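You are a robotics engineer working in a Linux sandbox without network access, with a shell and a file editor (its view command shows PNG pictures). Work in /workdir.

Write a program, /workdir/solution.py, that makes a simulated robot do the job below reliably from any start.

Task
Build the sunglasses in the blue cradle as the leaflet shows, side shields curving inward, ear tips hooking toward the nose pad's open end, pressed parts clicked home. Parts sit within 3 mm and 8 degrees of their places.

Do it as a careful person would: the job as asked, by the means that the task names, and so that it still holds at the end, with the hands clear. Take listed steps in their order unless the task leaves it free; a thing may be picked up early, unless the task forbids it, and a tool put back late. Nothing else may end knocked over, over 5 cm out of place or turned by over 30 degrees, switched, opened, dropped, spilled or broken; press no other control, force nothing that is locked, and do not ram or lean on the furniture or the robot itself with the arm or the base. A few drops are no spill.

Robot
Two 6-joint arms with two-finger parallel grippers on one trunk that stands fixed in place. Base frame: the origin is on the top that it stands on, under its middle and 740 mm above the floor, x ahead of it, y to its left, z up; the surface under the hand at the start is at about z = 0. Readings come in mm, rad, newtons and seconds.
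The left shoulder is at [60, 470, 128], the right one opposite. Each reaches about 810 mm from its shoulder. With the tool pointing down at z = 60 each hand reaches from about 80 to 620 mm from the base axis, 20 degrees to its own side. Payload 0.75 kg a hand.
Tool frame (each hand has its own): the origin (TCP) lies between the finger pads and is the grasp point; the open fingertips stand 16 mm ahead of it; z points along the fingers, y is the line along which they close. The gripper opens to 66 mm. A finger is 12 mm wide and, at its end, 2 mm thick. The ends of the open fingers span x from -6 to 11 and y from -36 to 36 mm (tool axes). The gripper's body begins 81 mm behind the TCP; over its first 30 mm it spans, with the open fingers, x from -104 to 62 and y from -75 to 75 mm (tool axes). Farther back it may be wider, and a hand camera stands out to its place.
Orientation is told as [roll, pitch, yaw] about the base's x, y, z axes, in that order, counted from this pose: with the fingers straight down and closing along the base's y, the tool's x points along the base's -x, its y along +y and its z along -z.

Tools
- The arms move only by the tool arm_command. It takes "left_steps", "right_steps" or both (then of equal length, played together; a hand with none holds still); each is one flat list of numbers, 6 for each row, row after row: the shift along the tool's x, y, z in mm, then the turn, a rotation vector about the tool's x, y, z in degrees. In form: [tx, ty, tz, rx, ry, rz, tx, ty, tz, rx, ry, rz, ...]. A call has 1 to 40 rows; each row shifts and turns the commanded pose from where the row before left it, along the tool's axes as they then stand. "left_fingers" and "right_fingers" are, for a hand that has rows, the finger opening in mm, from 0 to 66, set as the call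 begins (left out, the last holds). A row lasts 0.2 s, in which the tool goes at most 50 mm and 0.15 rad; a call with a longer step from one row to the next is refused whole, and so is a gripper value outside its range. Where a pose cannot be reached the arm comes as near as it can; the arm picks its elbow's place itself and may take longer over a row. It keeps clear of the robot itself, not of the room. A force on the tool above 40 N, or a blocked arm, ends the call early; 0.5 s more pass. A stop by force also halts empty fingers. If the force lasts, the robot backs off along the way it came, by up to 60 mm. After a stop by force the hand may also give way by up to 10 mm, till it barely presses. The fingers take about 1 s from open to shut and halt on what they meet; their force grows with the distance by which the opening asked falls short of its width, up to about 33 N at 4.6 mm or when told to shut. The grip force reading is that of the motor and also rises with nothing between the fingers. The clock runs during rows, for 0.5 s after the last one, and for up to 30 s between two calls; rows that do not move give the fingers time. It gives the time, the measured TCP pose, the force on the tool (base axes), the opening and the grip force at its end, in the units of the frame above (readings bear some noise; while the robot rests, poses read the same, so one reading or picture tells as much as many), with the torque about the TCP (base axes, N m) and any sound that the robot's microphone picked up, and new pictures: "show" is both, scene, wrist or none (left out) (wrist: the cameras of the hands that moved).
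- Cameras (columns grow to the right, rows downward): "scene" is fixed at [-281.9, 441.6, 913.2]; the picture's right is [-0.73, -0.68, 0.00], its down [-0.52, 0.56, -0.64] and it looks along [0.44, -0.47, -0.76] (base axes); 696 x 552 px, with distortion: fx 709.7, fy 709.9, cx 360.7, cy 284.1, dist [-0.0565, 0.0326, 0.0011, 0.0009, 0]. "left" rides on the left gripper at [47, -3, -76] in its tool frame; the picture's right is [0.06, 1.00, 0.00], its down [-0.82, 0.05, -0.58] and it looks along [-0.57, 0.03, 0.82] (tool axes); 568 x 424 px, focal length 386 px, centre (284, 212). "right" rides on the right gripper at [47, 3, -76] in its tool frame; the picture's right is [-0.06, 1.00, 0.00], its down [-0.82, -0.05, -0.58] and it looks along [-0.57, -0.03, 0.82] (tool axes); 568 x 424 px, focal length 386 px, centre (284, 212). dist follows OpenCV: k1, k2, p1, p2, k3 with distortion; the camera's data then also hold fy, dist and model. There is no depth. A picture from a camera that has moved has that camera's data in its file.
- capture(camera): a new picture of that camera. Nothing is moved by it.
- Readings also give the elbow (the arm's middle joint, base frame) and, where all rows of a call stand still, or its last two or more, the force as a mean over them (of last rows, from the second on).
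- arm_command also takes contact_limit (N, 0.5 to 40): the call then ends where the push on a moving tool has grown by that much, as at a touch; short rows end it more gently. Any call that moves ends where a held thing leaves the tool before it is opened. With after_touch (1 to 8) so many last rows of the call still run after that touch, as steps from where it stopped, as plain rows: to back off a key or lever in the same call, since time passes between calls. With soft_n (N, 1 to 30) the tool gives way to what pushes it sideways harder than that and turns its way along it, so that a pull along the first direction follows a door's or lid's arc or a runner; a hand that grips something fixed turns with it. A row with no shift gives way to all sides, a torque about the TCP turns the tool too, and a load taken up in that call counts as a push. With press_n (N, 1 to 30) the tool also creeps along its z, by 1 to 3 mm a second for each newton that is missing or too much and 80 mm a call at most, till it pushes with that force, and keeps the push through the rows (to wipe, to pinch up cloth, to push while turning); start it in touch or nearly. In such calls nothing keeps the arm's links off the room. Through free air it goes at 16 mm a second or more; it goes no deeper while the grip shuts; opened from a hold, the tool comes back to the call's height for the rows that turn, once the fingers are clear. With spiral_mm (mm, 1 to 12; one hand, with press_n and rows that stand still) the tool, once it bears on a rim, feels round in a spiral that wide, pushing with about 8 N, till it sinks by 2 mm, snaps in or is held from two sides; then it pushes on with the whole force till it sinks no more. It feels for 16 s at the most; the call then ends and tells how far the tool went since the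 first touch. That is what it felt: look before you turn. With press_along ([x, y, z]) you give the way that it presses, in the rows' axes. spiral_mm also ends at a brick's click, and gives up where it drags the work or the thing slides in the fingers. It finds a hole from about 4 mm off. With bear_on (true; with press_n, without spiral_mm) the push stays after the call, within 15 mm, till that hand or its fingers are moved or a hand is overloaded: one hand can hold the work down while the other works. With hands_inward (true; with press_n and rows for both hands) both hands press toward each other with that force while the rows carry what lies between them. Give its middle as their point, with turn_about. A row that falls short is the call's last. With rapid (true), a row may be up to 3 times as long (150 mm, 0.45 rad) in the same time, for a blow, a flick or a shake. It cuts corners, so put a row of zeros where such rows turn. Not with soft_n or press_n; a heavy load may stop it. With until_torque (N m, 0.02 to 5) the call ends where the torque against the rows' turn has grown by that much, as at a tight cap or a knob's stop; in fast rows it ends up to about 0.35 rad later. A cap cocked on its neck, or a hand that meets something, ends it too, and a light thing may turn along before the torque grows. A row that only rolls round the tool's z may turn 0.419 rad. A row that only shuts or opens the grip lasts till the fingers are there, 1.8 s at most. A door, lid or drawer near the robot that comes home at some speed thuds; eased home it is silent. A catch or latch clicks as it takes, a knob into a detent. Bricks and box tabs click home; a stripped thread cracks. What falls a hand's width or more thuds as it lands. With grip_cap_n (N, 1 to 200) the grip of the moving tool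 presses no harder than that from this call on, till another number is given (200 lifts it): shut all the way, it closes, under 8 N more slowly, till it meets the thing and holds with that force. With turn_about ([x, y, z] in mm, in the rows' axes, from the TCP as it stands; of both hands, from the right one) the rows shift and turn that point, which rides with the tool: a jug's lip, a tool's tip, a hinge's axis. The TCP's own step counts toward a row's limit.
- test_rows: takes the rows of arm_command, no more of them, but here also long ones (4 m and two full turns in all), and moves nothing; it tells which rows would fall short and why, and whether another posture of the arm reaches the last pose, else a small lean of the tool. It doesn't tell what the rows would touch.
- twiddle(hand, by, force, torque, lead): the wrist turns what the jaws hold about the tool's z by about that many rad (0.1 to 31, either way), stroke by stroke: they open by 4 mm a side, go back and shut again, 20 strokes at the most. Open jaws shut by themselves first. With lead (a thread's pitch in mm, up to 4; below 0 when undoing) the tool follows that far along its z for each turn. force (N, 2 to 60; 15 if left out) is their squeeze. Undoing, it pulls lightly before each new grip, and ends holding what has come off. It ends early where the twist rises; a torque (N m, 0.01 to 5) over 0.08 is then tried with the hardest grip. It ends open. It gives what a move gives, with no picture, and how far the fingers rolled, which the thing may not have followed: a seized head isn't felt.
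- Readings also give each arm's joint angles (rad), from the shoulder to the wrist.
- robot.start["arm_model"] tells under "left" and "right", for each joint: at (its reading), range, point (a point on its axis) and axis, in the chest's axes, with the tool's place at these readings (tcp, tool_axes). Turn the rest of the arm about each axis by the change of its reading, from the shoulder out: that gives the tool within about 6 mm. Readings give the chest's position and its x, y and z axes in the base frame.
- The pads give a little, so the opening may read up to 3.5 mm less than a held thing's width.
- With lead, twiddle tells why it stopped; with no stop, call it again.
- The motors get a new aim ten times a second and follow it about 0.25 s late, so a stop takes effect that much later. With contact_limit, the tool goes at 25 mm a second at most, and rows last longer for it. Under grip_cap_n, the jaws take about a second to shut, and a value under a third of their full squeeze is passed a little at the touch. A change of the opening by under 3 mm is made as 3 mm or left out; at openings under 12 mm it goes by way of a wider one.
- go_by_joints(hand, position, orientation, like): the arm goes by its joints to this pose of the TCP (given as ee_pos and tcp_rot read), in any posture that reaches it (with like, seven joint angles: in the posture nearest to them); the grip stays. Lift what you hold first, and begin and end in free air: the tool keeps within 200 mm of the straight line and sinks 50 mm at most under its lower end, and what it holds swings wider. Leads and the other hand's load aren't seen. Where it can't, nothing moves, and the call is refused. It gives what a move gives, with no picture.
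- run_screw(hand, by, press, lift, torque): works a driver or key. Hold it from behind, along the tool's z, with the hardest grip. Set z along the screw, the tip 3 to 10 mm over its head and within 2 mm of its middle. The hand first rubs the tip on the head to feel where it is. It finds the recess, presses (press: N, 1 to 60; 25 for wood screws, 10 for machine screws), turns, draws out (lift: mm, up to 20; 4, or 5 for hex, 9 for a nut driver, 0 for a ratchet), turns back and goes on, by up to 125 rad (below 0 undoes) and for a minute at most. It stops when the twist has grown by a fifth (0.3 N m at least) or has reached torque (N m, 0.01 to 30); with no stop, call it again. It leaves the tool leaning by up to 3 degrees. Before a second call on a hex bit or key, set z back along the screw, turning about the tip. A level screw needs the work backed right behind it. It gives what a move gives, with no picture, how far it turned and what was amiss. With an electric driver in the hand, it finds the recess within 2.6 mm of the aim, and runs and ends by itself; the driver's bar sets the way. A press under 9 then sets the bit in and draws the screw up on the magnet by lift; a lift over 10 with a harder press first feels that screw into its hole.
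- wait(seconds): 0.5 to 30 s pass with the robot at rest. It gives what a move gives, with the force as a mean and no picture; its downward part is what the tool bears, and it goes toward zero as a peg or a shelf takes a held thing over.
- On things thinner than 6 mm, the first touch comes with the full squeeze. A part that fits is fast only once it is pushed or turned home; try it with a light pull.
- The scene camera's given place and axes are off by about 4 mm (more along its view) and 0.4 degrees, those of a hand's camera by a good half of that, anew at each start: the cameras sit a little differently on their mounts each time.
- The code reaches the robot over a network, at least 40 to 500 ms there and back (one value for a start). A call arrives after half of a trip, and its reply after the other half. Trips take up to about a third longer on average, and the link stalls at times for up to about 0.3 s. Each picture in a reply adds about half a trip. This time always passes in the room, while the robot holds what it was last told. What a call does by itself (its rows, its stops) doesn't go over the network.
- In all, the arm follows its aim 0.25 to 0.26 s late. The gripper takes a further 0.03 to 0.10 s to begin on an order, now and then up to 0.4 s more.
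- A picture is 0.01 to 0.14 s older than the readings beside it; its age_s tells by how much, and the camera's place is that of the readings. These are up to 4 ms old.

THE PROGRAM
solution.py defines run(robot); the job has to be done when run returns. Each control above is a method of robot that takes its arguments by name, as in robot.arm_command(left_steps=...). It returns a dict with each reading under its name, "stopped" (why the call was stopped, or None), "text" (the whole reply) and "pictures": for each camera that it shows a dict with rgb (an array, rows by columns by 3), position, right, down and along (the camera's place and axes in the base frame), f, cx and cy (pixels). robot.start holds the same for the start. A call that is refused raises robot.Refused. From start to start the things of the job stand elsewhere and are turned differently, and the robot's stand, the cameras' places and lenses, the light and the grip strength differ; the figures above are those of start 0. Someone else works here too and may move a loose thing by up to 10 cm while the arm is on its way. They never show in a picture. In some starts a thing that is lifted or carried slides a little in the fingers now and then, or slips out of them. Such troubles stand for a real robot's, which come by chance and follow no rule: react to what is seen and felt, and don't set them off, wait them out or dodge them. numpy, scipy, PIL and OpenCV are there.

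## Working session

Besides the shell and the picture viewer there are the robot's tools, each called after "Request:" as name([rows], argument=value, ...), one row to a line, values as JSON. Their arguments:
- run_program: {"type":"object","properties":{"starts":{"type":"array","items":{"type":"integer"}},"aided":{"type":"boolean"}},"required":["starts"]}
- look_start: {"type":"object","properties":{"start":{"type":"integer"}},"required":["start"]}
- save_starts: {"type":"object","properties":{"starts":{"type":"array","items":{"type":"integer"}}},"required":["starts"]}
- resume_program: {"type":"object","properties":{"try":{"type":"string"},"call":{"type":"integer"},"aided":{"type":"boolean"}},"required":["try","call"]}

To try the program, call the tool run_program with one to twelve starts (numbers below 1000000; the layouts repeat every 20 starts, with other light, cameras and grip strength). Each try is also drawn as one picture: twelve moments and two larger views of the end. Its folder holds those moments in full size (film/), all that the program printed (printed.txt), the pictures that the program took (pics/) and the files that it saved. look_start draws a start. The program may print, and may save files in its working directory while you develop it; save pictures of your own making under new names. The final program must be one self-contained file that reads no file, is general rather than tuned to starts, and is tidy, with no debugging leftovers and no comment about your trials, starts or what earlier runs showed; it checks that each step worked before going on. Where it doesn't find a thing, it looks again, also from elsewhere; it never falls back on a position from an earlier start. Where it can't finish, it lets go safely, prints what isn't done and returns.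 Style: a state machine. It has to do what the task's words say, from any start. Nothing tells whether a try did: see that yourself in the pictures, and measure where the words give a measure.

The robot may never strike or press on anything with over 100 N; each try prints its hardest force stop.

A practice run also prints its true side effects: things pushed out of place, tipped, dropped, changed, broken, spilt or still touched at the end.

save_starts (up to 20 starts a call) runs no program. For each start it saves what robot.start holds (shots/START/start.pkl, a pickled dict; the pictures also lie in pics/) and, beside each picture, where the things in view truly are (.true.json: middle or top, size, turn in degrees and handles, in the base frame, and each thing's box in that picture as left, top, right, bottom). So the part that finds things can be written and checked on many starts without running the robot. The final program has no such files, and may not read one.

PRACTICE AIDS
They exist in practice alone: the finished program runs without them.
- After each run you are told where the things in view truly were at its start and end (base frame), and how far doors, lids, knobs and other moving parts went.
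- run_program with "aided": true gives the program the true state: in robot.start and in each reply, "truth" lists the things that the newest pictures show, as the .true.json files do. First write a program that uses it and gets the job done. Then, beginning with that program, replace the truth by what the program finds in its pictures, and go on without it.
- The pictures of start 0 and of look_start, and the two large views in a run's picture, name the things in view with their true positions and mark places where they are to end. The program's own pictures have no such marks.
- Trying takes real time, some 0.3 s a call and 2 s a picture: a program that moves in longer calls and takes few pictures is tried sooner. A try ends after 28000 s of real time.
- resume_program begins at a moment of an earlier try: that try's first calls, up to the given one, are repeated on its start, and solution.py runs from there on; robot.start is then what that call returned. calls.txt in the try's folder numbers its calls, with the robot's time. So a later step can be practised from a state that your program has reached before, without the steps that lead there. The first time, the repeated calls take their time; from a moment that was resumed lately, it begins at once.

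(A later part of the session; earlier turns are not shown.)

```bash
cd /workdir; cat runs/012_start0/printed.txt | cut -c1-200 | tr -s ' '
```

```text
jgo t=2.9 tip [166.84 -89.84 246.56] lag [ 0.82 -0.3 2.71] F [ 9.8 14.7 6.7] gap 65.9 gf 0.1 
fingers True
True 0.9609375
jgo t=5.9 tip [-67.86 -50.85 127.2 ] lag [-2.2 1.18 2.68] F [ 3.8 13.1 1.7] gap 65.9 gf 0.0 
look o001_cal True 0.88 play [ 0.09 -0.09 0.03 0.06 -0.12 0.05] board [188.17 -25.82] frame [0.04 0.1 ]
jgo t=8.4 tip [ 35.31 -134.63 161.21] lag [-0.31 -0.39 2.81] F [ 6.2 10. 1.1] gap 23.4 gf 0.1 
jgo t=10.0 tip [ 34.78 -134.94 120.03] lag [ 0.26 0.06 -6.08] F [0.3 1.7 5.6] gap 23.4 gf 0.1 
look o002_red True 0.8 play [-0.09 -0.24 -0.37 -0.07 0. -0.07] board [187.96 -23.69] frame [-0.01 0.07]
 fit red change [-0.31 -2.09 0. -1.15 -0.45 -0.03] in frame [ 34.73 -137.15 8.98 -1.15 -0.45 -0.01] (np.float64(0.42424242424242425), 33)
look o003_red True 0.81 play [-0.13 -0.17 -0.07 -0.01 -0.05 -0.02] board [188.11 -23.46] frame [-0.01 0.08]
 fit red change [-2.61 3.52 0. 0.26 1.86 3.16] in frame [ 32.13 -133.63 8.89 -0.9 1.44 3.13] (np.float64(0.759493670886076), 79)
 lower err [ -0.78 0.64 -14.06] lag [-0.42 -0.29 -5.35] F [0.1 0.6 5.7]
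 lower err [-0.44 -0.29 -9.55] lag [-0.65 -0.77 -5.85] F [0.7 0.3 4.9]
 lower err [-0.23 -0.04 -5.25] lag [-0.7 -0.81 -6.55] F [1.2 0. 4.1]
 lower err [-0.2 0.3 -1.44] lag [-0.6 -0.51 -5.9 ] F [ 0.8 -0.1 5.5]
 lower err [ 0.08 0.12 -0.24] lag [-0.3 -0.71 -5.56] F [0.9 0.2 5.3]
True
shut t=19.5 tip [ 33.28 -133.39 53.56] lag [-0.4 -0.41 -5.06] F [ 1.2 -0.4 7.6] gap 3.9 gf 33.6 
look o004_shut True 0.79 play [-0.19 -0.23 -0.28 -0.04 -0.04 0.03] board [188.11 -23.59] frame [-0.02 0.07]
 fit red change [-1.27 -0.13 -0.12 0.21 -1.55 0.55] in frame [ 34.71 -134.06 9.27 -1.07 -0.1 2.62] (np.float64(0.75), 68)
lift t=22.5 tip [ 31.72 -135.82 92.54] lag [1.04 1.56 6.26] F [ 0.8 1.6 -7.5] gap 3.9 gf 32.9 
look o005_lift True 0.74 play [-0.22 -0.06 -0.25 -0.02 -0.06 -0.06] board [188.26 -23.66] frame [-0.04 0.09]
 fit red change [ 1.39 0.29 1.53 -1.41 3.42 0.06] in frame [ 28.52 -135.74 46.83 -0.94 4.03 2.71] (np.float64(0.7228915662650602), 83)
jgo t=28.2 tip [ 2.89 66.19 101.53] lag [ 1.21 -0.85 -0.42] F [ 2.4 10. 3.7] gap 3.9 gf 32.7 
over t=29.5 tip [ 4.27 66.46 90.21] lag [ 0.92 -1.85 -2.46] F [1.5 7.3 2.7] gap 3.9 gf 32.8 
look o006_over True 0.92 play [-0.08 -0.18 -0. -0.06 -0.15 0.04] board [188.42 -23.21] frame [-0.04 0.06]
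 fit red change [-0.37 -0.06 -0.04 0.33 -0.58 0.01] in frame [ 5.13 66.39 43.43 -0.2 -0.73 -0.1 ] (np.float64(0.5975609756097561), 82)
 lower err [-0.54 -0.22 -3.44] lag [ 0.52 -1.97 -4.22] F [0.4 0.9 2.8]
 lower err [-0.55 -0.21 -2.04] lag [ 0.52 -1.97 -4.89] F [0.7 4.6 3.8]
 lower err [-0.46 -0.17 -1.14] lag [ 0.62 -1.87 -5.21] F [1.2 4.2 4.8]
look o007_near True 0.95 play [-0.18 -0.07 -0. -0.05 -0.21 0.01] board [188.46 -23.3 ] frame [-0.05 0.05]
 fit red change [-0.26 -0.13 0.23 0.2 0.1 0.13] in frame [ 4.9 65.91 34.77 -0.16 -0.35 0.25] (np.float64(0.5121951219512195), 82)
 lower err [-0.9 0.13 -2.47] lag [-0.1 -1.72 -6.37] F [0.6 4.9 4.9]
 lower err [-0.68 1.15 0.61] lag [-0.72 -0.71 -4.76] F [1. 6.6 3.4]
 lower err [-0.74 1.22 0.83] lag [-1.26 0.21 -4.56] F [-1. 0. 2.3]
 lower err [-0.68 1.05 0.91] lag [-1.86 1.08 -3.96] F [ -3.3 -13. -1.1]
 lower err [-1.15 -0.67 0.32] lag [-2.8 0.32 -4.01] F [ -3.7 -17.5 -2.6]
 lower err [-0.34 -0.84 0.32] lag [-2.92 -0.41 -4.01] F [1. 3.5 2.5]
 lower err [-0.17 -0.43 0.71] lag [-3.09 -0.79 -3.61] F [1.4 7.6 3.1]
 lower err [0.34 1.3 3.63] lag [-2.72 0.27 -0.29] F [2.5 9. 3. ]
 lower err [0.85 0.85 2.52] lag [-1.95 0.91 -0.39] F [ -1.5 -13. -3.8]
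 lower err [ 0.55 -0.48 0.52] lag [-1.57 0.39 -1.39] F [ -3.1 -11.4 -2. ]
 lower err [ 0.66 -0.48 0.42] lag [-1.02 0.01 -1.49] F [ -3.2 -10.8 -1.8]
 lower err [ 0.45 -0.49 0.42] lag [-0.7 -0.38 -1.49] F [-1.8 -3.3 1. ]
 lower err [ 0.35 -0.49 0.52] lag [-0.44 -0.77 -1.39] F [-0.9 -2.6 -0.2]
 lower err [ 0.35 -0.39 0.62] lag [-0.16 -1.06 -1.29] F [2. 8.7 2.2]
 lower err [0.56 0.34 1.02] lag [ 0.32 -0.77 -0.89] F [2.1 9.4 3.2]
 lower err [0.17 0.86 1.4 ] lag [ 0.26 -0. 0.13] F [ 0.5 0.5 -0.3]
False
 step err [ 0.07 0.86 -10.4 ] lag [ 0.27 0.52 -1.17] F [-0.2 -3.5 -0.1] gap 3.9 [] 
 step err [ 0.07 0.86 -10.4 ] lag [ 0.31 1.03 -2.67] F [-2.8 -8.3 -0.7] gap 3.9 [] 
 step err [ -0.63 -0.01 -10.47] lag [-0.15 0.85 -4.27] F [-0.6 -3.2 2.5] gap 3.9 [] 
 step err [ -0.74 -0.33 -10.37] lag [-0.62 0.65 -5.67] F [-0.9 -8. 1.7] gap 3.9 [] 
 step err [-0.54 -0.72 -9.47] lag [-0.87 0.05 -6.27] F [-1.2 -7.3 1.3] gap 3.9 [] 
 step err [-0.84 -1.93 -7.98] lag [-1.39 -1.19 -6.27] F [ 2.7 10.1 9.7] gap 3.9 [] 
 step err [-0.96 -2.58 -7.9 ] lag [-2. -2.75 -7.67] F [ 3. 13.4 10.2] gap 3.9 [] 
 step err [-1.06 -2.42 -7.98] lag [-2.37 -3.69 -9.27] F [ 3. 14.2 11.5] gap 3.9 [] 
 step err [-1.1 -2.17 -7.9 ] lag [ -3.01 -4.65 -10.67] F [ 3.4 14.3 12.3] gap 3.9 [] 
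 step err [-0.9 -2.06 -7.91] lag [ -3.37 -5.54 -12.17] F [ 3.6 14.9 13. ] gap 3.9 [] 
 step err [-0.55 -1.21 -7.7 ] lag [ -3.41 -5.78 -13.47] F [ 3.4 15.3 11.8] gap 3.9 [] 
 step err [-0.42 -1.04 -7.7 ] lag [ -3.44 -6.01 -14.97] F [ 2.8 14.9 14. ] gap 3.9 [] 
 step err [-0.59 -0.76 -7.84] lag [ -3.89 -6.13 -16.57] F [ 3.9 16.2 14.1] gap 3.9 [] 
 step err [-0.47 -0.36 -7.74] lag [ -4.05 -6.09 -17.97] F [ 3.9 13.9 15.9] gap 3.9 [] 
 step err [-0.49 -0.19 -7.75] lag [ -4.33 -6. -19.47] F [ 3.8 13.4 16.7] gap 3.9 [] 
 step err [-0.47 -0.29 -7.75] lag [ -4.53 -6.11 -20.97] F [ 2.5 8.4 17.1] gap 3.9 [] 
 step err [-0.48 -0.26 -7.75] lag [ -4.81 -6.19 -22.47] F [ 2.5 11.1 19. ] gap 3.9 [] 
 step err [-0.46 -0.29 -7.77] lag [ -4.9 -6.04 -23.97] F [ 2.7 10.7 19.1] gap 3.9 [] 
 step err [-0.43 -0.34 -7.66] lag [ -5.08 -6.22 -25.37] F [ 2.5 10. 21.1] gap 3.9 [] 
 step err [-0.35 -0.66 -7.67] lag [ -5.24 -6.62 -26.87] F [ 0.7 4.7 20.7] gap 3.9 [] 
 step err [ 0.51 -1.27 -7.5 ] lag [ -4.64 -7.52 -28.17] F [ 1.5 11.6 23.5] gap 3.9 [] 
 step err [ 7.2 -1.49 -4.98] lag [ 2.36 -8.68 -27.17] F [ 0. 8.5 22.6] gap 3.9 [] 
 step err [13.21 -1.99 -1.45] lag [ 10.84 -9.97 -26.57] F [-3.9 4.9 21.8] gap 3.9 [] 
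 step err [14. -2.68 -0.51] lag [ 16.73 -11.37 -28.57] F [-4.6 2. 22.5] gap 3.9 [] 
 step err [14.81 -3.39 -0.16] lag [ 23.03 -12.94 -31.17] F [-7.4 1.8 26.4] gap 3.9 [] 
 step err [15.89 -4.2 0.77] lag [ 29.85 -14.9 -33.17] F [-10.7 -4.9 24.5] gap 3.9 [] 
 step err [16.54 -5.07 1.49] lag [ 36.61 -17.28 -35.37] F [-9.9 -0.8 29.9] gap 3.9 [] 
 step err [20.29 -3.54 11.75] lag [ 46.12 -18.4 -27.97] F [-15.5 -12.3 22.9] gap 3.9 [] 
 step err [24.35 -3.29 20.08] lag [ 57.74 -20.22 -22.57] F [-17.6 -12.6 19.3] gap 3.9 [] 
 step err [24.29 -3.7 20.76] lag [ 67.28 -22.04 -24.87] F [-20.9 -16.9 22.3] gap 3.9 [] 
 step err [-11.71 0.56 31.46] lag [ 42.19 -18.72 -17.37] F [-12.3 -5.8 12.9] gap 3.9 [] 
 step err [-25.83 4.18 38.31] lag [ 24.11 -14.89 -13.67] F [-5.4 5.3 11.3] gap 3.9 [] 
 step err [-26.75 4.27 39.87] lag [ 13.38 -12.82 -15.17] F [-0.6 16.7 13. ] gap 3.9 [] 
 step err [-28.06 4.88 39.84] lag [ 1.87 -10.32 -18.27] F [ 3.4 14.4 16.2] gap 3.9 [] 
 step err [-28.06 5.38 39.7 ] lag [ -8.75 -7.57 -21.47] F [ 6. 12.8 16.5] gap 3.9 [] 
 step err [-28.18 5.61 39.82] lag [-19.68 -5.41 -24.47] F [ 6. 10. 19.9] gap 3.9 [] 
 step err [-28.07 5.29 39.88] lag [-30.35 -3.37 -27.47] F [ 8.6 10.4 22.6] gap 3.9 [] 
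 step err [-26.99 4.68 40.45] lag [-40.08 -1.86 -29.97] F [ 9.2 4. 25.7] gap 3.9 [] 
 step err [-12.98 4.68 48.56] lag [-37.37 -0.89 -24.87] F [10.1 7.3 22.7] gap 2.0 [] 
 step err [-12.85 4.57 48.6 ] lag [-42.16 0.88 -27.87] F [ 7.9 -3.1 22.9] gap 2.0 [] 
 step err [-9.65 2.44 48.49] lag [-44.1 0.71 -30.97] F [ 5.4 -15.2 25.3] gap 2.0 [] 
 step err [-9.28 2.07 48.52] lag [-47.47 1.29 -33.97] F [ 6.1 -14.9 27.7] gap 2.0 [] 
 step err [ 0.81 -2.82 49.18] lag [-41.18 -2.58 -36.27] F [ 4.9 -21.3 28.2] gap 2.0 [] 
 step err [ 1.51 -3.45 49.5 ] lag [0. 0. 0.] F [-1.2 -5.6 -0.6] gap 2.0 [] stopped in row 2 (right hand): the force on the tool passed its limit at 42 N (the readings are from after the stop); the c
look o008_in False 0.07 play [-0.08 -0.03 -0. -0.02 -0.09 0. ] board [188.46 -23.3 ] frame [-0.05 0.05]
 fit red change [ 0.21 -0.38 -0.16 1.87 -0.08 -0.13] in frame [ 1.93 67.38 -29.37 0.95 -2.52 -4.09] (np.float64(0.35714285714285715), 42)
relax t=113.3 tip [-0.51 66.68 16.76] lag [ 0. 0.04 -0.02] F [-0.3 -5.1 -1.2] gap 2.0 gf 32.7 ['stops so far: 1, the hardest at 42 N']
open t=115.0 tip [-0.79 67.58 17.2 ] lag [ 0.3 -0.76 -0.42] F [1.3 8.8 0.1] gap 23.8 gf 0.0 ['stops so far: 1, the hardest at 42 N']
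look o009_left False 0.12 play [-0.06 -0.02 -0. -0.01 -0.07 0. ] board [188.46 -23.3 ] frame [-0.05 0.05]
 fit red change [-0.2 -0.28 0.12 0.87 -0.11 0.07] in frame [ 1.7 67.11 -29.26 1.81 -2.67 -4. ] (np.float64(0.22916666666666666), 48)
 truth {'name': 'red temple arm', 'centre': [183.0, 49.0, 17.0], 'size': [5.0, 12.0, 101.0], 'yaw': 177.0, 'tilt': 98, 'foot_top_z': [8.0, 27.0]}
jgo t=123.5 tip [-58.7 66.84 119.22] lag [-2.11 0.43 9.66] F [ 1.6 4.6 -5.1] gap 29.6 gf 0.1 ['stops so far: 1, the hardest at 42 N']
jgo t=124.9 tip [-58.66 67.79 83.58] lag [-2.08 -0.18 -4.63] F [1.6 6.6 4.3] gap 29.6 gf 0.0 ['stops so far: 1, the hardest at 42 N']
look o010_shield False 0.18 play [-0.01 -0. -0. -0. -0.02 0. ] board [188.46 -23.3 ] frame [-0.05 0.05]
 fit shield change [-0.05 0.49 0. -0.01 -0. 0.51] in frame [-61.07 67.11 8.96 -0. -0.01 139.8 ] (np.float64(0.029411764705882353), 102)
look o011_shield False 0.2 play [-0.01 -0. -0. -0. -0.01 0. ] board [188.46 -23.3 ] frame [-0.05 0.05]
 fit shield change [-0.76 1.52 0. -0.03 -0.01 2.78] in frame [-61.45 65.45 8.96 0. -0.05 142.58] (np.float64(0.049586776859504134), 121)
 lower err [ 0.14 -0.04 -15.33] lag [-1.78 -1.25 -4.95] F [0.5 5.3 3.5]
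 lower err [ -0.03 -1.03 -13.15] lag [-1.88 -2.15 -7.75] F [0.6 1.5 5.3]
 lower err [ 0.32 0.49 -8.55] lag [-1.5 -1.47 -8.15] F [0.4 1.2 4.9]
 lower err [ 0.27 0.29 -2.56] lag [-1.25 -1.27 -7.15] F [-0.5 1.8 4.5]
 lower err [ 0.45 0.64 -0.84] lag [-1.05 -0.97 -6.99] F [ 0.3 -3.7 2.4]
 lower err [ 0.45 0.54 -0.64] lag [-0.69 -0.56 -6.79] F [ 0.1 -2. 3.4]
True
shut t=136.2 tip [-62.02 64.77 18.78] lag [-0.59 -0.46 -5.99] F [-0.7 -6.5 1.8] gap 0.0 gf 25.8 ['stops so far: 1, the hardest at 42 N']
look o012_shut False 0.33 play [-0.01 -0. -0. -0. -0.01 0. ] board [188.46 -23.3 ] frame [-0.05 0.05]
 fit shield change [-1.46 0.85 -1.31 -0.34 0.48 2.93] in frame [-59.78 65.24 10.18 0.43 -0.69 139.65] (np.float64(0.04395604395604396), 91)
lift t=139.3 tip [-62.27 60.91 52.3 ] lag [-0.49 2.9 10.4 ] F [ 0.3 2.9 -7. ] gap 0.0 gf 26.0 ['stops so far: 1, the hardest at 42 N']
look o013_lift False 0.29 play [-0. -0. -0. -0. -0.01 0. ] board [188.46 -23.3 ] frame [-0.05 0.05]
 fit shield change [-1.57 -0.95 -0.89 -2.93 1.65 -0.02] in frame [-59.5 60.07 45.47 0.74 -2.52 139.65] (np.float64(0.0847457627118644), 59)
jgo t=144.6 tip [ -0.16 64.54 157.1 ] lag [ 1.09 0.68 -3.55] F [ -2.8 -12.1 -2.3] gap 0.0 gf 26.0 ['stops so far: 1, the hardest at 42 N']
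over t=145.8 tip [ 0.96 65.14 137.4 ] lag [ 1.06 0.62 -0.4 ] F [ 1.6 11.4 5.2] gap 0.0 gf 25.6 ['stops so far: 1, the hardest at 42 N']
look o014_over False 0.13 play [-0. -0. -0. -0. -0. 0.] board [188.46 -23.3 ] frame [-0.05 0.05]
 fit shield change [-0.48 -0.12 -0.13 0.04 -0.01 0.02] in frame [ 4.53 65.9 130.13 -0.39 -0.56 -179. ] (np.float64(0.22807017543859648), 57)
 lower err [-0.79 -0.06 4.5 ] lag [-0.56 0.19 5.69] F [ 5.2 22.2 3.7]
look o015_near False 0.11 play [-0. -0. -0. -0. -0. 0.] board [188.46 -23.3 ] frame [-0.05 0.05]
 fit shield change [ 1.21 0.16 0.79 -1.12 0.43 0.55] in frame [ 3.76 66.29 118.45 0.86 -1.05 178.44] (np.float64(0.2459016393442623), 61)
True
 step err [ 0.37 -0.18 -86.25] lag [-0.51 0.12 7.59] F [ 6.4 25.3 3.4] gap 0.0 [] 
 step err [ 0.39 0.37 -82.95] lag [-0.37 0.55 7.89] F [ 5.7 24.4 3.4] gap 0.0 [] 
 step err [ 0.5 0.02 -81.05] lag [-0.11 0.4 6.79] F [ 6.1 23.7 3.5] gap 0.0 [] 
 step err [ 0.29 -0.43 -78.85] lag [-0.11 0. 5.99] F [ 5.1 23.1 3.9] gap 0.0 [] 
 step err [ 0.31 -0.33 -75.55] lag [ 0.01 -0.07 6.29] F [ 4.8 21.9 2.9] gap 0.0 [] 
 step err [ 0.43 -0.08 -71.84] lag [0.23 0. 6.99] F [ 4.1 19.4 2.6] gap 0.0 [] 
 step err [ 0.34 0.37 -69.13] lag [0.3 0.37 6.69] F [ 2.3 12.5 -0.3] gap 0.0 [] 
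 step err [ 0.35 0.32 -66.34] lag [0.44 0.52 6.49] F [ 5.1 22.9 2.9] gap 0.0 [] 
 step err [ 0.66 -0.02 -63.25] lag [0.88 0.35 6.59] F [ 5. 21.6 3. ] gap 0.0 [] 
 step err [ 0.51 -0.68 -63.24] lag [ 1.04 -0.26 3.59] F [ 3.5 17.3 3.7] gap 0.0 [] 
 step err [ 0.32 -0.39 -60.44] lag [ 1.05 -0.23 3.39] F [ 3.7 15.2 2. ] gap 0.0 [] 
 step err [ 0.02 -0.19 -59.24] lag [ 0.87 -0.19 1.59] F [ 4.3 16.3 3.6] gap 0.0 [] 
 step err [ 0.12 -0.09 -56.94] lag [ 0.98 -0.16 0.89] F [ 2.7 11.7 2.4] gap 0.0 [] 
 step err [ -0.08 0.06 -52.55] lag [0.83 0. 2.29] F [ 2.7 16. 2.6] gap 0.0 [] 
 step err [ -0.07 0.61 -49.34] lag [0.8 0.52 2.49] F [ 3. 16.1 3.4] gap 0.0 [] 
 step err [ -0.38 -0.31 -48.56] lag [ 0.47 -0.03 0.29] F [ 3.5 12.4 2.7] gap 0.0 [] 
 step err [ -0.28 -0.31 -46.06] lag [ 0.42 -0.16 -0.21] F [1.1 9.6 1.8] gap 0.0 [] 
 step err [ -0.49 -0.21 -42.96] lag [ 0.11 -0.18 -0.11] F [ 2.4 11.5 2.8] gap 0.0 [] 
 step err [ -0.42 0.45 -38.95] lag [0.01 0.44 0.89] F [ 1.6 11. 3.1] gap 0.0 [] 
 step err [ -0.3 0.2 -37.28] lag [-0.06 0.42 -0.41] F [ 1.9 10.4 3.4] gap 0.0 [] 
 step err [ -0.65 -0.53 -36.46] lag [-0.48 -0.2 -2.61] F [1.4 8. 3.6] gap 0.0 [] 
 step err [ -0.32 0.26 -33.08] lag [-0.44 0.39 -2.21] F [0.8 7.7 3.4] gap 0.0 [] 
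 step err [ -0.47 0.13 -31.37] lag [-0.67 0.39 -3.51] F [2.3 6.9 3.7] gap 0.0 [] 
 step err [ -0.36 -0.3 -29.68] lag [-0.76 0.04 -4.81] F [1.1 2.6 3.9] gap 0.0 [] 
 step err [ -0.5 -0.23 -26.48] lag [-1. 0.02 -4.61] F [1.1 2.9 2.4] gap 0.0 [] 
 step err [ -0.51 -0.83 -26.3 ] lag [-1.2 -0.57 -7.41] F [-0.8 -1. 4.1] gap 0.0 [] 
 step err [ -0.14 -1.13 -24.39] lag [-1. -1.2 -8.51] F [-0.1 1.6 4.7] gap 0.0 [] 
 step err [ -0.03 -1.12 -20.4 ] lag [-0.96 -1.65 -7.51] F [0.7 1.5 4.7] gap 0.0 [] 
 step err [ 0.46 0.52 -15.58] lag [-0.47 -0.6 -5.71] F [1.1 4.1 3.9] gap 0.0 [] 
 step err [ 0.33 -0.28 -13.59] lag [-0.39 -1.1 -6.71] F [0.5 2.4 4.1] gap 0.0 [] 
 step err [ 0.42 -0.49 -11.7 ] lag [-0.16 -1.41 -7.81] F [0.4 1.9 4.5] gap 0.0 [] 
 step err [ 0.59 0.12 -8. ] lag [ 0.21 -1.01 -7.11] F [0.5 1.4 5.5] gap 0.0 [] 
 step err [ 0.68 0.35 -4.99] lag [ 0.55 -0.76 -7.11] F [-0.5 -0.5 4. ] gap 0.0 [] 
 step err [ 0.57 -0.14 -2.39] lag [ 0.72 -1.12 -7.51] F [-0.1 0.8 4.9] gap 0.0 [] 
 step err [ 0.65 -0.6 1.62] lag [ 1.05 -1.67 -6.51] F [0.7 2.6 3.9] gap 0.0 [] 
 step err [ 0.33 -0.3 3.92] lag [ 1. -1.61 -7.21] F [ 0.4 -1.1 4.7] gap 0.0 [] 
 step err [ 0.11 -0.4 6.32] lag [ 0.94 -1.83 -7.81] F [-1.6 -1.9 3.6] gap 0.0 [] 
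 step err [0.43 0.22 9.8 ] lag [ 1.28 -1.39 -7.31] F [-1.3 -3.5 3.5] gap 0.0 [] 
 step err [-0.05 -0.43 11.81] lag [ 1.05 -1.9 -8.31] F [-0.2 1.8 4.3] gap 0.0 [] 
 step err [ 0.03 -0.02 14.51] lag [ 1.13 -1.67 -8.61] F [-0.2 2. 5. ] gap 0.0 [] 
 step err [ 0.01 -0.26 16.4 ] lag [ 1.15 -1.88 -9.71] F [ 0.6 -0.3 7.1] gap 0.0 [] 
 step err [-0.31 -0.94 16.49] lag [ 0.85 -2.59 -12.61] F [-0.9 -2.2 11.1] gap 0.0 [] 
 step err [-0.3 -1.78 16.99] lag [ 0.82 -3.66 -15.11] F [ 0.6 7.6 15.6] gap 0.0 [] 
look o016_in False 0.14 play [-0. -0. -0. -0. -0. 0.] board [188.46 -23.3 ] frame [-0.05 0.05]
 fit shield change [ 0.56 -0.46 1.08 -3.21 0.38 -0.35] in frame [ 4. 68.35 11.98 0.39 -9.44 176.8 ] (np.float64(0.36363636363636365), 33)
relax t=203.8 tip [ 2.3 67.53 21.86] lag [ 0.02 -1.13 -3.72] F [ -3. -13.3 0.7] gap 0.0 gf 25.8 ['stops so far: 1, the hardest at 42 N']
open t=205.6 tip [ 2.32 67.88 21.97] lag [ 0.02 -1.43 -3.82] F [2.3 5.4 4.5] gap 26.1 gf 0.1 ['stops so far: 1, the hardest at 42 N']
look o017_left False 0.1 play [-0. -0. -0. -0. -0. 0.] board [188.46 -23.3 ] frame [-0.05 0.05]
 fit shield change [ 0.44 1.76 -0.32 -3.56 -0.04 -1.75] in frame [ 3.49 66.64 11.49 0.5 -14.8 174.68] (np.float64(0.44), 50)
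 truth {'name': 'black side shield', 'centre': [170.0, 31.0, 20.0], 'size': [18.0, 49.0, 22.0], 'yaw': 47.0, 'tilt': 0, 'foot_top_z': [9.0, 31.0]}
 truth {'name': 'black side shield', 'centre': [303.0, 54.0, 20.0], 'size': [18.0, 49.0, 22.0], 'yaw': 43.0, 'tilt': 0, 'foot_top_z': [9.0, 31.0]}
jgo t=221.4 tip [ 34.22 -204.04 132.09] lag [ 0.84 -0.99 0.9 ] F [3.1 6.7 1.3] gap 26.1 gf 0.0 ['stops so far: 1, the hardest at 42 N']
jgo t=222.9 tip [ 33.78 -204.13 87.49] lag [ 1.37 -0.54 -4.38] F [0.7 0.9 4.7] gap 26.1 gf 0.0 ['stops so far: 1, the hardest at 42 N']
look o018_green False 0.3 play [-0. -0. -0. -0. -0. 0.] board [188.46 -23.3 ] frame [-0.05 0.05]
 fit green change [ 1.17 -4.22 -0. 3.04 0.85 -2.2 ] in frame [ 36.28 -209.25 14.96 3.04 0.85 -2.19] (np.float64(0.0547945205479452), 73)
look o019_green False 0.06 play [-0. -0. -0. -0. -0. 0.] board [188.46 -23.3 ] frame [-0.05 0.05]
 fit green change [ 2.37 0.96 0.03 0.08 0.39 -1.42] in frame [ 38.68 -208.39 15. 3.12 1.27 -3.6 ] (np.float64(0.3835616438356164), 73)
 lower err [ 0.48 0.38 -13.58] lag [ 1.28 0.28 -3.05] F [-0.4 0.1 5.3]
 lower err [-0.65 -1.13 -8.96] lag [ 0.66 -1.02 -3.45] F [-0.8 -1.1 3.7]
 lower err [-1.25 -1.43 -3.55] lag [-0.26 -2.32 -3.05] F [0.5 0.1 5. ]
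 lower err [-0.6 -0.91 -2.05] lag [-0.56 -2.97 -3.68] F [0.5 0.8 5.9]
 lower err [-0.73 -0.79 -1.25] lag [-1.14 -3.59 -4.11] F [1.1 0.6 5.2]
 lower err [0.77 0.99 0.48] lag [-0.23 -2.53 -3.15] F [2.6 2.4 4. ]
 lower err [0.74 0.86 0.56] lag [ 0.38 -1.84 -3.05] F [2.4 2. 4.6]
 lower err [0.73 0.77 0.76] lag [ 0.97 -1.25 -2.85] F [-0.4 -0.3 5. ]
 lower err [0.78 1.03 1.79] lag [ 1.56 -0.44 -1.85] F [-2. -2.5 2.6]
 lower err [0.77 1.21 2.58] lag [ 2.18 0.58 -0.05] F [-3.1 -4.1 0.7]
 lower err [0.17 0.53 2.09] lag [2.2 0.85 0.45] F [-4.4 -6.5 -0.2]
True
shut t=238.4 tip [ 38.38 -208.83 21.25] lag [2.5 0.45 0.15] F [-4.1 -4.4 0.4] gap 0.0 gf 31.3 ['stops so far: 1, the hardest at 42 N']
look o020_shut False 0.08 play [-0. -0. -0. -0. -0. 0.] board [188.46 -23.3 ] frame [-0.05 0.05]
 fit green change [ 0.47 1.11 0.14 -1.75 0.36 -2.47] in frame [ 39.33 -209.59 14.89 1.36 0.87 -1.13] (np.float64(0.29411764705882354), 51)
lift t=241.3 tip [ 37.24 -209.93 66.63] lag [3.45 1.45 4.74] F [-0.6 0.6 -6.8] gap 0.0 gf 31.5 ['stops so far: 1, the hardest at 42 N']
look o021_lift False 0.3 play [-0. -0. -0. -0. -0. 0.] board [188.46 -23.3 ] frame [-0.05 0.05]
 fit green change [-0.08 -0.02 0.53 -0.72 0.37 -0.09] in frame [ 37.95 -210.81 59.95 -0.01 1.33 -1. ] (np.float64(0.3076923076923077), 39)
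jgo t=247.8 tip [ 1.59 64.09 155.91] lag [ 1.56 2.91 -2.95] F [1.8 9. 4.7] gap 0.0 gf 31.9 ['stops so far: 1, the hardest at 42 N']
over t=249.0 tip [ 2.39 68.22 144.73] lag [ 2.44 1.78 -7.69] F [0.5 1.1 4.9] gap 0.0 gf 31.9 ['stops so far: 1, the hardest at 42 N']
look o022_over False 0.12 play [-0. -0. -0. -0. -0. 0.] board [188.46 -23.3 ] frame [-0.05 0.05]
 fit green change [-0.1 0.08 0.13 0.81 0.39 -0.08] in frame [ 3.25 67.37 137.13 1.37 -0.55 0.21] (np.float64(0.17647058823529413), 51)
 lower err [-1.26 -0.03 -2.31] lag [ 0.02 1.81 -7.01] F [ 0.4 -1.1 3. ]
 lower err [-1.26 -0.42 -1.71] lag [-0.99 1.38 -7.8 ] F [0.7 0.1 4.5]
 lower err [-0.15 -0.38 1.1 ] lag [-0.9 1.04 -6.02] F [0.8 2.7 4.5]
look o023_near False 0.11 play [-0. -0. -0. -0. -0. 0.] board [188.46 -23.3 ] frame [-0.05 0.05]
 fit green change [-0.15 -0.2 0.17 1.08 0.43 -0.41] in frame [ 3.97 66.73 123.43 1.24 -0.55 0.08] (np.float64(0.1509433962264151), 53)
 lower err [ 0.25 -0.47 -0.02] lag [-0.57 0.66 -5.32] F [0.1 2.5 4.9]
 lower err [ 0.39 -0.04 0.97] lag [-0.27 0.69 -4.32] F [1.3 6. 5. ]
True
 step err [ 0.35 -0.38 -15.62] lag [-0.03 0.36 -5.42] F [1.2 6. 4.8] gap 0.0 [] 
 step err [ 0.6 0.21 -12.82] lag [ 0.37 0.63 -4.12] F [1.2 7. 4. ] gap 0.0 [] 
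 step err [ 0.49 -0.34 -12.43] lag [ 0.63 0.26 -5.22] F [1.5 4.5 4.6] gap 0.0 [] 
 step err [ 0.7 0.45 -9.01] lag [ 1.13 0.75 -3.32] F [1.8 7.2 4.4] gap 0.0 [] 
 step err [ 0.29 -0.45 -7.93] lag [ 1.01 0.13 -5.22] F [-2.9 -9.7 -0.5] gap 0.0 [] 
 step err [ 0.29 -0.6 -5.92] lag [ 1.12 -0.25 -6.22] F [0.3 0.8 3. ] gap 0.0 [] 
 step err [ 0.43 -0.04 -0.53] lag [ 1.34 0.01 -3.82] F [1.1 5.4 4.9] gap 0.0 [] 
 step err [ 0.08 -0.29 0.48] lag [ 1.21 -0.21 -5.82] F [0.6 4.6 5.1] gap 0.0 [] 
 step err [ 0.17 -0.39 3.18] lag [ 1.34 -0.42 -6.12] F [1.6 4.3 4.2] gap 0.0 [] 
 step err [0.31 0.54 7.67] lag [ 1.51 0.32 -4.62] F [1.5 5.4 4.5] gap 0.0 [] 
 step err [0.19 0.29 9.47] lag [ 1.53 0.34 -5.82] F [0.7 5.8 4.5] gap 0.0 [] 
 step err [-0.56 -0.67 10.57] lag [ 0.91 -0.45 -7.72] F [-0.1 1.4 4.2] gap 0.0 [] 
 step err [-0.58 -0.38 14.37] lag [ 0.69 -0.42 -6.92] F [1.3 3.4 3.9] gap 0.0 [] 
 step err [-0.7 -1.22 16.97] lag [ 0.35 -1.37 -7.32] F [-0.5 2.1 4.3] gap 0.0 [] 
 step err [-0.39 0.49 22.08] lag [ 0.37 -0.26 -5.22] F [1.8 5.3 4.1] gap 0.0 [] 
 step err [-0.47 0.07 23.67] lag [ 0.12 -0.46 -6.62] F [0.7 3.8 4.5] gap 0.0 [] 
 step err [-0.3 0.87 27.67] lag [ 0.13 0.37 -5.62] F [1.5 4.4 4.5] gap 0.0 [] 
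 step err [-0.22 0.33 29.66] lag [ 0.11 0.21 -6.62] F [-0.6 1.9 4.8] gap 0.0 [] 
 step err [-0.34 -0.01 32.65] lag [-0.08 0.05 -6.62] F [0.9 2. 3.8] gap 0.0 [] 
 step err [-0.46 -0.51 35.16] lag [-0.31 -0.46 -7.12] F [0.1 1.2 4.2] gap 0.0 [] 
 step err [-0.47 -0.8 37.06] lag [-0.5 -0.96 -8.22] F [0.4 1.1 4.6] gap 0.0 [] 
 step err [-0.18 -0.45 40.07] lag [-0.38 -0.98 -8.22] F [0.5 1.7 5.7] gap 0.0 [] 
 step err [ 0.09 1.33 44.98] lag [-0.15 0.54 -6.32] F [1.1 4.9 4.1] gap 0.0 [] 
 step err [ 0.18 1.04 46.18] lag [-0.02 0.77 -8.12] F [-0.2 -2.7 2.9] gap 0.0 [] 
 step err [-0.24 -0.14 48.27] lag [-0.34 0.09 -9.02] F [-0.6 1.5 4.9] gap 0.0 [] 
 step err [-0.06 -0.12 50.57] lag [-0.24 0.03 -9.72] F [0. 1.3 4.8] gap 0.0 [] 
 step err [-0.4 -0.57 54.17] lag [-0.56 -0.42 -9.12] F [0.5 2.1 4.6] gap 0.0 [] 
 step err [ 0.07 -0.35 58.07] lag [-0.22 -0.45 -8.22] F [0.4 0.6 4.8] gap 0.0 [] 
 step err [ 0.05 0.31 61.48] lag [-0.2 0.01 -7.82] F [0.7 2.1 3.7] gap 0.0 [] 
 step err [-0.02 -0.16 64.47] lag [-0.28 -0.36 -7.82] F [-0.1 -2.1 3.9] gap 0.0 [] 
 step err [-0.21 -0.83 66.98] lag [-0.39 -1.03 -8.32] F [0.9 1.9 5.3] gap 0.0 [] 
 step err [ 0.07 0.32 71.18] lag [-0.17 -0.26 -7.12] F [ 0.4 -0.9 2.7] gap 0.0 [] 
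 step err [ 0.67 -0.15 72.48] lag [ 0.46 -0.64 -8.82] F [ 0.3 -0.3 3.4] gap 0.0 [] 
 step err [ 0.44 -0.75 76.39] lag [ 0.53 -1.3 -7.92] F [ 0.6 -0.4 4. ] gap 0.0 [] 
 step err [ 0.3 -0.55 79.39] lag [ 0.6 -1.4 -7.92] F [ 1.1 -0.5 4.1] gap 0.0 [] 
 step err [ 0.34 -0.19 83.28] lag [ 0.82 -1.22 -7.02] F [0.9 2.4 4.1] gap 0.0 [] 
 step err [ 0.42 -0.48 85.48] lag [ 1.06 -1.59 -7.82] F [-0.1 1.8 5.3] gap 0.0 [] 
 step err [ 0.27 -1.05 85.78] lag [ 1.13 -2.28 -10.52] F [-0.5 -0.9 6.7] gap 0.0 [] 
 step err [ 0.29 -2.66 86.18] lag [ 1.33 -4.2 -13.12] F [ 2.1 6.4 11.6] gap 0.0 [] 
 step err [ 0.54 -3.83 86.14] lag [ 1.75 -6.27 -16.12] F [ 1. 9.4 13.8] gap 0.0 [] 
 step err [ 2.04 -3.22 86.74] lag [ 3.57 -7.1 -18.52] F [ 1.7 8.8 14.9] gap 0.0 [] 
 step err [14.42 -1.94 93.71] lag [ 16.59 -7.39 -14.52] F [-2.8 7. 11.8] gap 0.0 [] 
 step err [15.04 -2.08 94.99] lag [ 22.95 -8.26 -16.22] F [-7.3 -6.2 12.2] gap 0.0 [] 
 step err [15.09 -2.63 99.99] lag [ 28.97 -9.69 -14.22] F [-10.1 -8.2 10.7] gap 0.0 [] 
 step err [ 16.38 -3.56 102.74] lag [ 36.21 -11.64 -14.42] F [-10.6 -7. 12. ] gap 0.0 [] 
 step err [ 16.41 -4.31 103.82] lag [ 42.76 -13.77 -16.32] F [-13.3 -7.5 12.3] gap 0.0 [] 
 step err [ 16.84 -4.79 104.09] lag [ 49.72 -15.89 -19.02] F [-13.3 -5.6 15.9] gap 0.0 [] 
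 step err [ 16.48 -5.63 104.05] lag [ 56.06 -18.51 -22.02] F [-17.5 -12.6 19. ] gap 0.0 [] 
 step err [ 16.4 -6.92 104.19] lag [ 62.55 -21.86 -24.82] F [-16.6 -7. 22.3] gap 0.0 [] 
 step err [ 16.2 -8.37 104.15] lag [ 68.91 -25.93 -27.82] F [-18.3 -2.3 26. ] gap 0.0 [] 
 step err [ 16.62 -9.11 103.97] lag [0. 0. 0.] F [0.8 3.8 0.7] gap 0.0 [] stopped in row 4 (right hand): the arm was blocked (hand on something outside); the commanded pose is now the measured one
look o024_in False 0.15 play [-0. -0. -0. -0. -0. 0.] board [188.46 -23.3 ] frame [-0.05 0.05]
 fit green change [-0.03 0.04 -0.44 1.02 0.15 -0.05] in frame [-12.72 75.42 2.47 4.46 0.82 2.49] (np.float64(0.1111111111111111), 27)
relax t=322.2 tip [-13.17 75.73 9.33] lag [0.06 0.02 0. ] F [-0.2 3.5 -0.1] gap 0.0 gf 29.1 ['stops so far: 2, the hardest at 42 N']
open t=323.9 tip [-12.94 76.32 10.11] lag [-0.14 -0.58 -0.8 ] F [ 0.1 -1.8 -0.1] gap 26.1 gf 0.0 ['stops so far: 2, the hardest at 42 N']
look o025_left False 0.1 play [-0. -0. -0. -0. -0. 0.] board [188.46 -23.3 ] frame [-0.05 0.05]
 fit green change [-0. -0.36 0.08 0.52 -0.01 -0.03] in frame [-12.71 75.05 2.52 4.98 0.83 2.46] (np.float64(0.025), 40)
 truth {'name': 'green ear tip', 'centre': [203.0, 39.0, 21.0], 'size': [9.0, 30.0, 48.0], 'yaw': 4.0, 'tilt': 93, 'foot_top_z': [15.0, 27.0]}
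```

```bash
cd /workdir; cat dev/mont.py dev/crop.py; python3 - <<'EOF'
import cv2,numpy as np
d='runs/012_start0/'
ims=[cv2.imread(d+n+'.jpg') for n in ('o003_red','o005_lift','o006_over','o007_near')]
print(ims[0].shape)
ims=[i[60:660,300:850] for i in ims]
cv2.imwrite('/tmp/m.png',np.vstack([np.hstack(ims[:2]),np.hstack(ims[2:])]))
EOF
```

```text
import sys
from PIL import Image, ImageDraw
# usage: mont.py out cols scale rot180 files...
out,cols,sc,rot=sys.argv[1],int(sys.argv[2]),float(sys.argv[3]),int(sys.argv[4])
ims=[]
for f in sys.argv[5:]:
    im=Image.open(f).convert('RGB')
    if rot: im=im.rotate(180)
    im=im.resize((int(im.width*sc),int(im.height*sc)),Image.BICUBIC)
    ImageDraw.Draw(im).text((4,4),f.split('/')[-1],fill=(255,255,0))
    ims.append(im)
w=max(i.width for i in ims);h=max(i.height for i in ims)
rows=(len(ims)+cols-1)//cols
W=Image.new('RGB',(w*cols,h*rows))
for k,i in enumerate(ims): W.paste(i,(w*(k%cols),h*(k//cols)))
W.save(out)
import sys
from PIL import Image, ImageDraw
# usage: crop.py out cols scale rot180 file:x0,y0,x1,y1 ...
out,cols,sc,rot=sys.argv[1],int(sys.argv[2]),float(sys.argv[3]),int(sys.argv[4])
ims=[]
for a in sys.argv[5:]:
    f,b=a.split(':'); b=[int(v) for v in b.split(',')]
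    im=Image.open(f).convert('RGB')
    if rot: im=im.rotate(180)
    im=im.crop(b)
    im=im.resize((int(im.width*sc),int(im.height*sc)),Image.BICUBIC)
    ImageDraw.Draw(im).text((4,4),f.split('/')[-1],fill=(255,0,255))
    ims.append(im)
w=max(i.width for i in ims);h=max(i.height for i in ims)
rows=(len(ims)+cols-1)//cols
W=Image.new('RGB',(w*cols,h*rows))
for k,i in enumerate(ims): W.paste(i,(w*(k%cols),h*(k//cols)))
W.save(out)
(848, 1136, 3)
```

View /tmp/m.png

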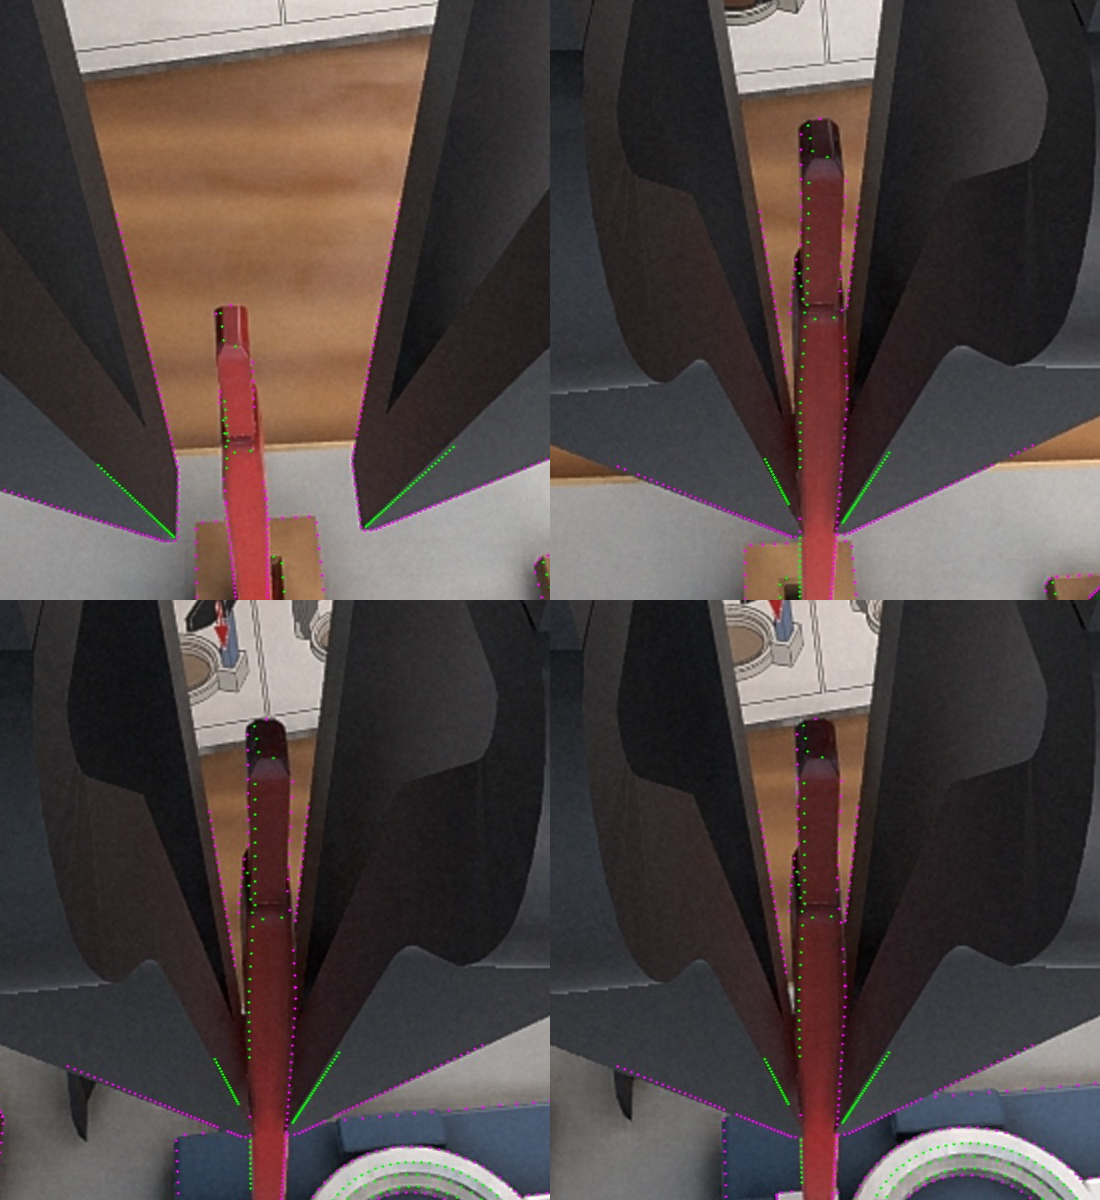

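```bash
cd /workdir; ls runs/012_start0/pics | head -30; python3 - <<'EOF'
import cv2,numpy as np
d='runs/012_start0/'
ims=[cv2.imread(d+n+'.jpg') for n in ('o004_shut','o005_lift','o006_over','o007_near')]
ims=[cv2.resize(i[570:848,440:700],None,fx=2,fy=2,interpolation=cv2.INTER_CUBIC) for i in ims]
cv2.imwrite('/tmp/m.png',np.vstack([np.hstack(ims[:2]),np.hstack(ims[2:])]))
EOF
```

```text
000_left.json
000_left.png
000_right.json
000_right.png
000_scene.json
000_scene.png
001_right.json
001_right.png
002_right.json
002_right.png
005_right.json
005_right.png
008_right.json
008_right.png
016_right.json
016_right.png
018_right.json
018_right.png
023_right.json
023_right.png
029_right.json
029_right.png
103_right.json
103_right.png
108_right.json
108_right.png
109_right.json
109_right.png
113_right.json
113_right.png
```

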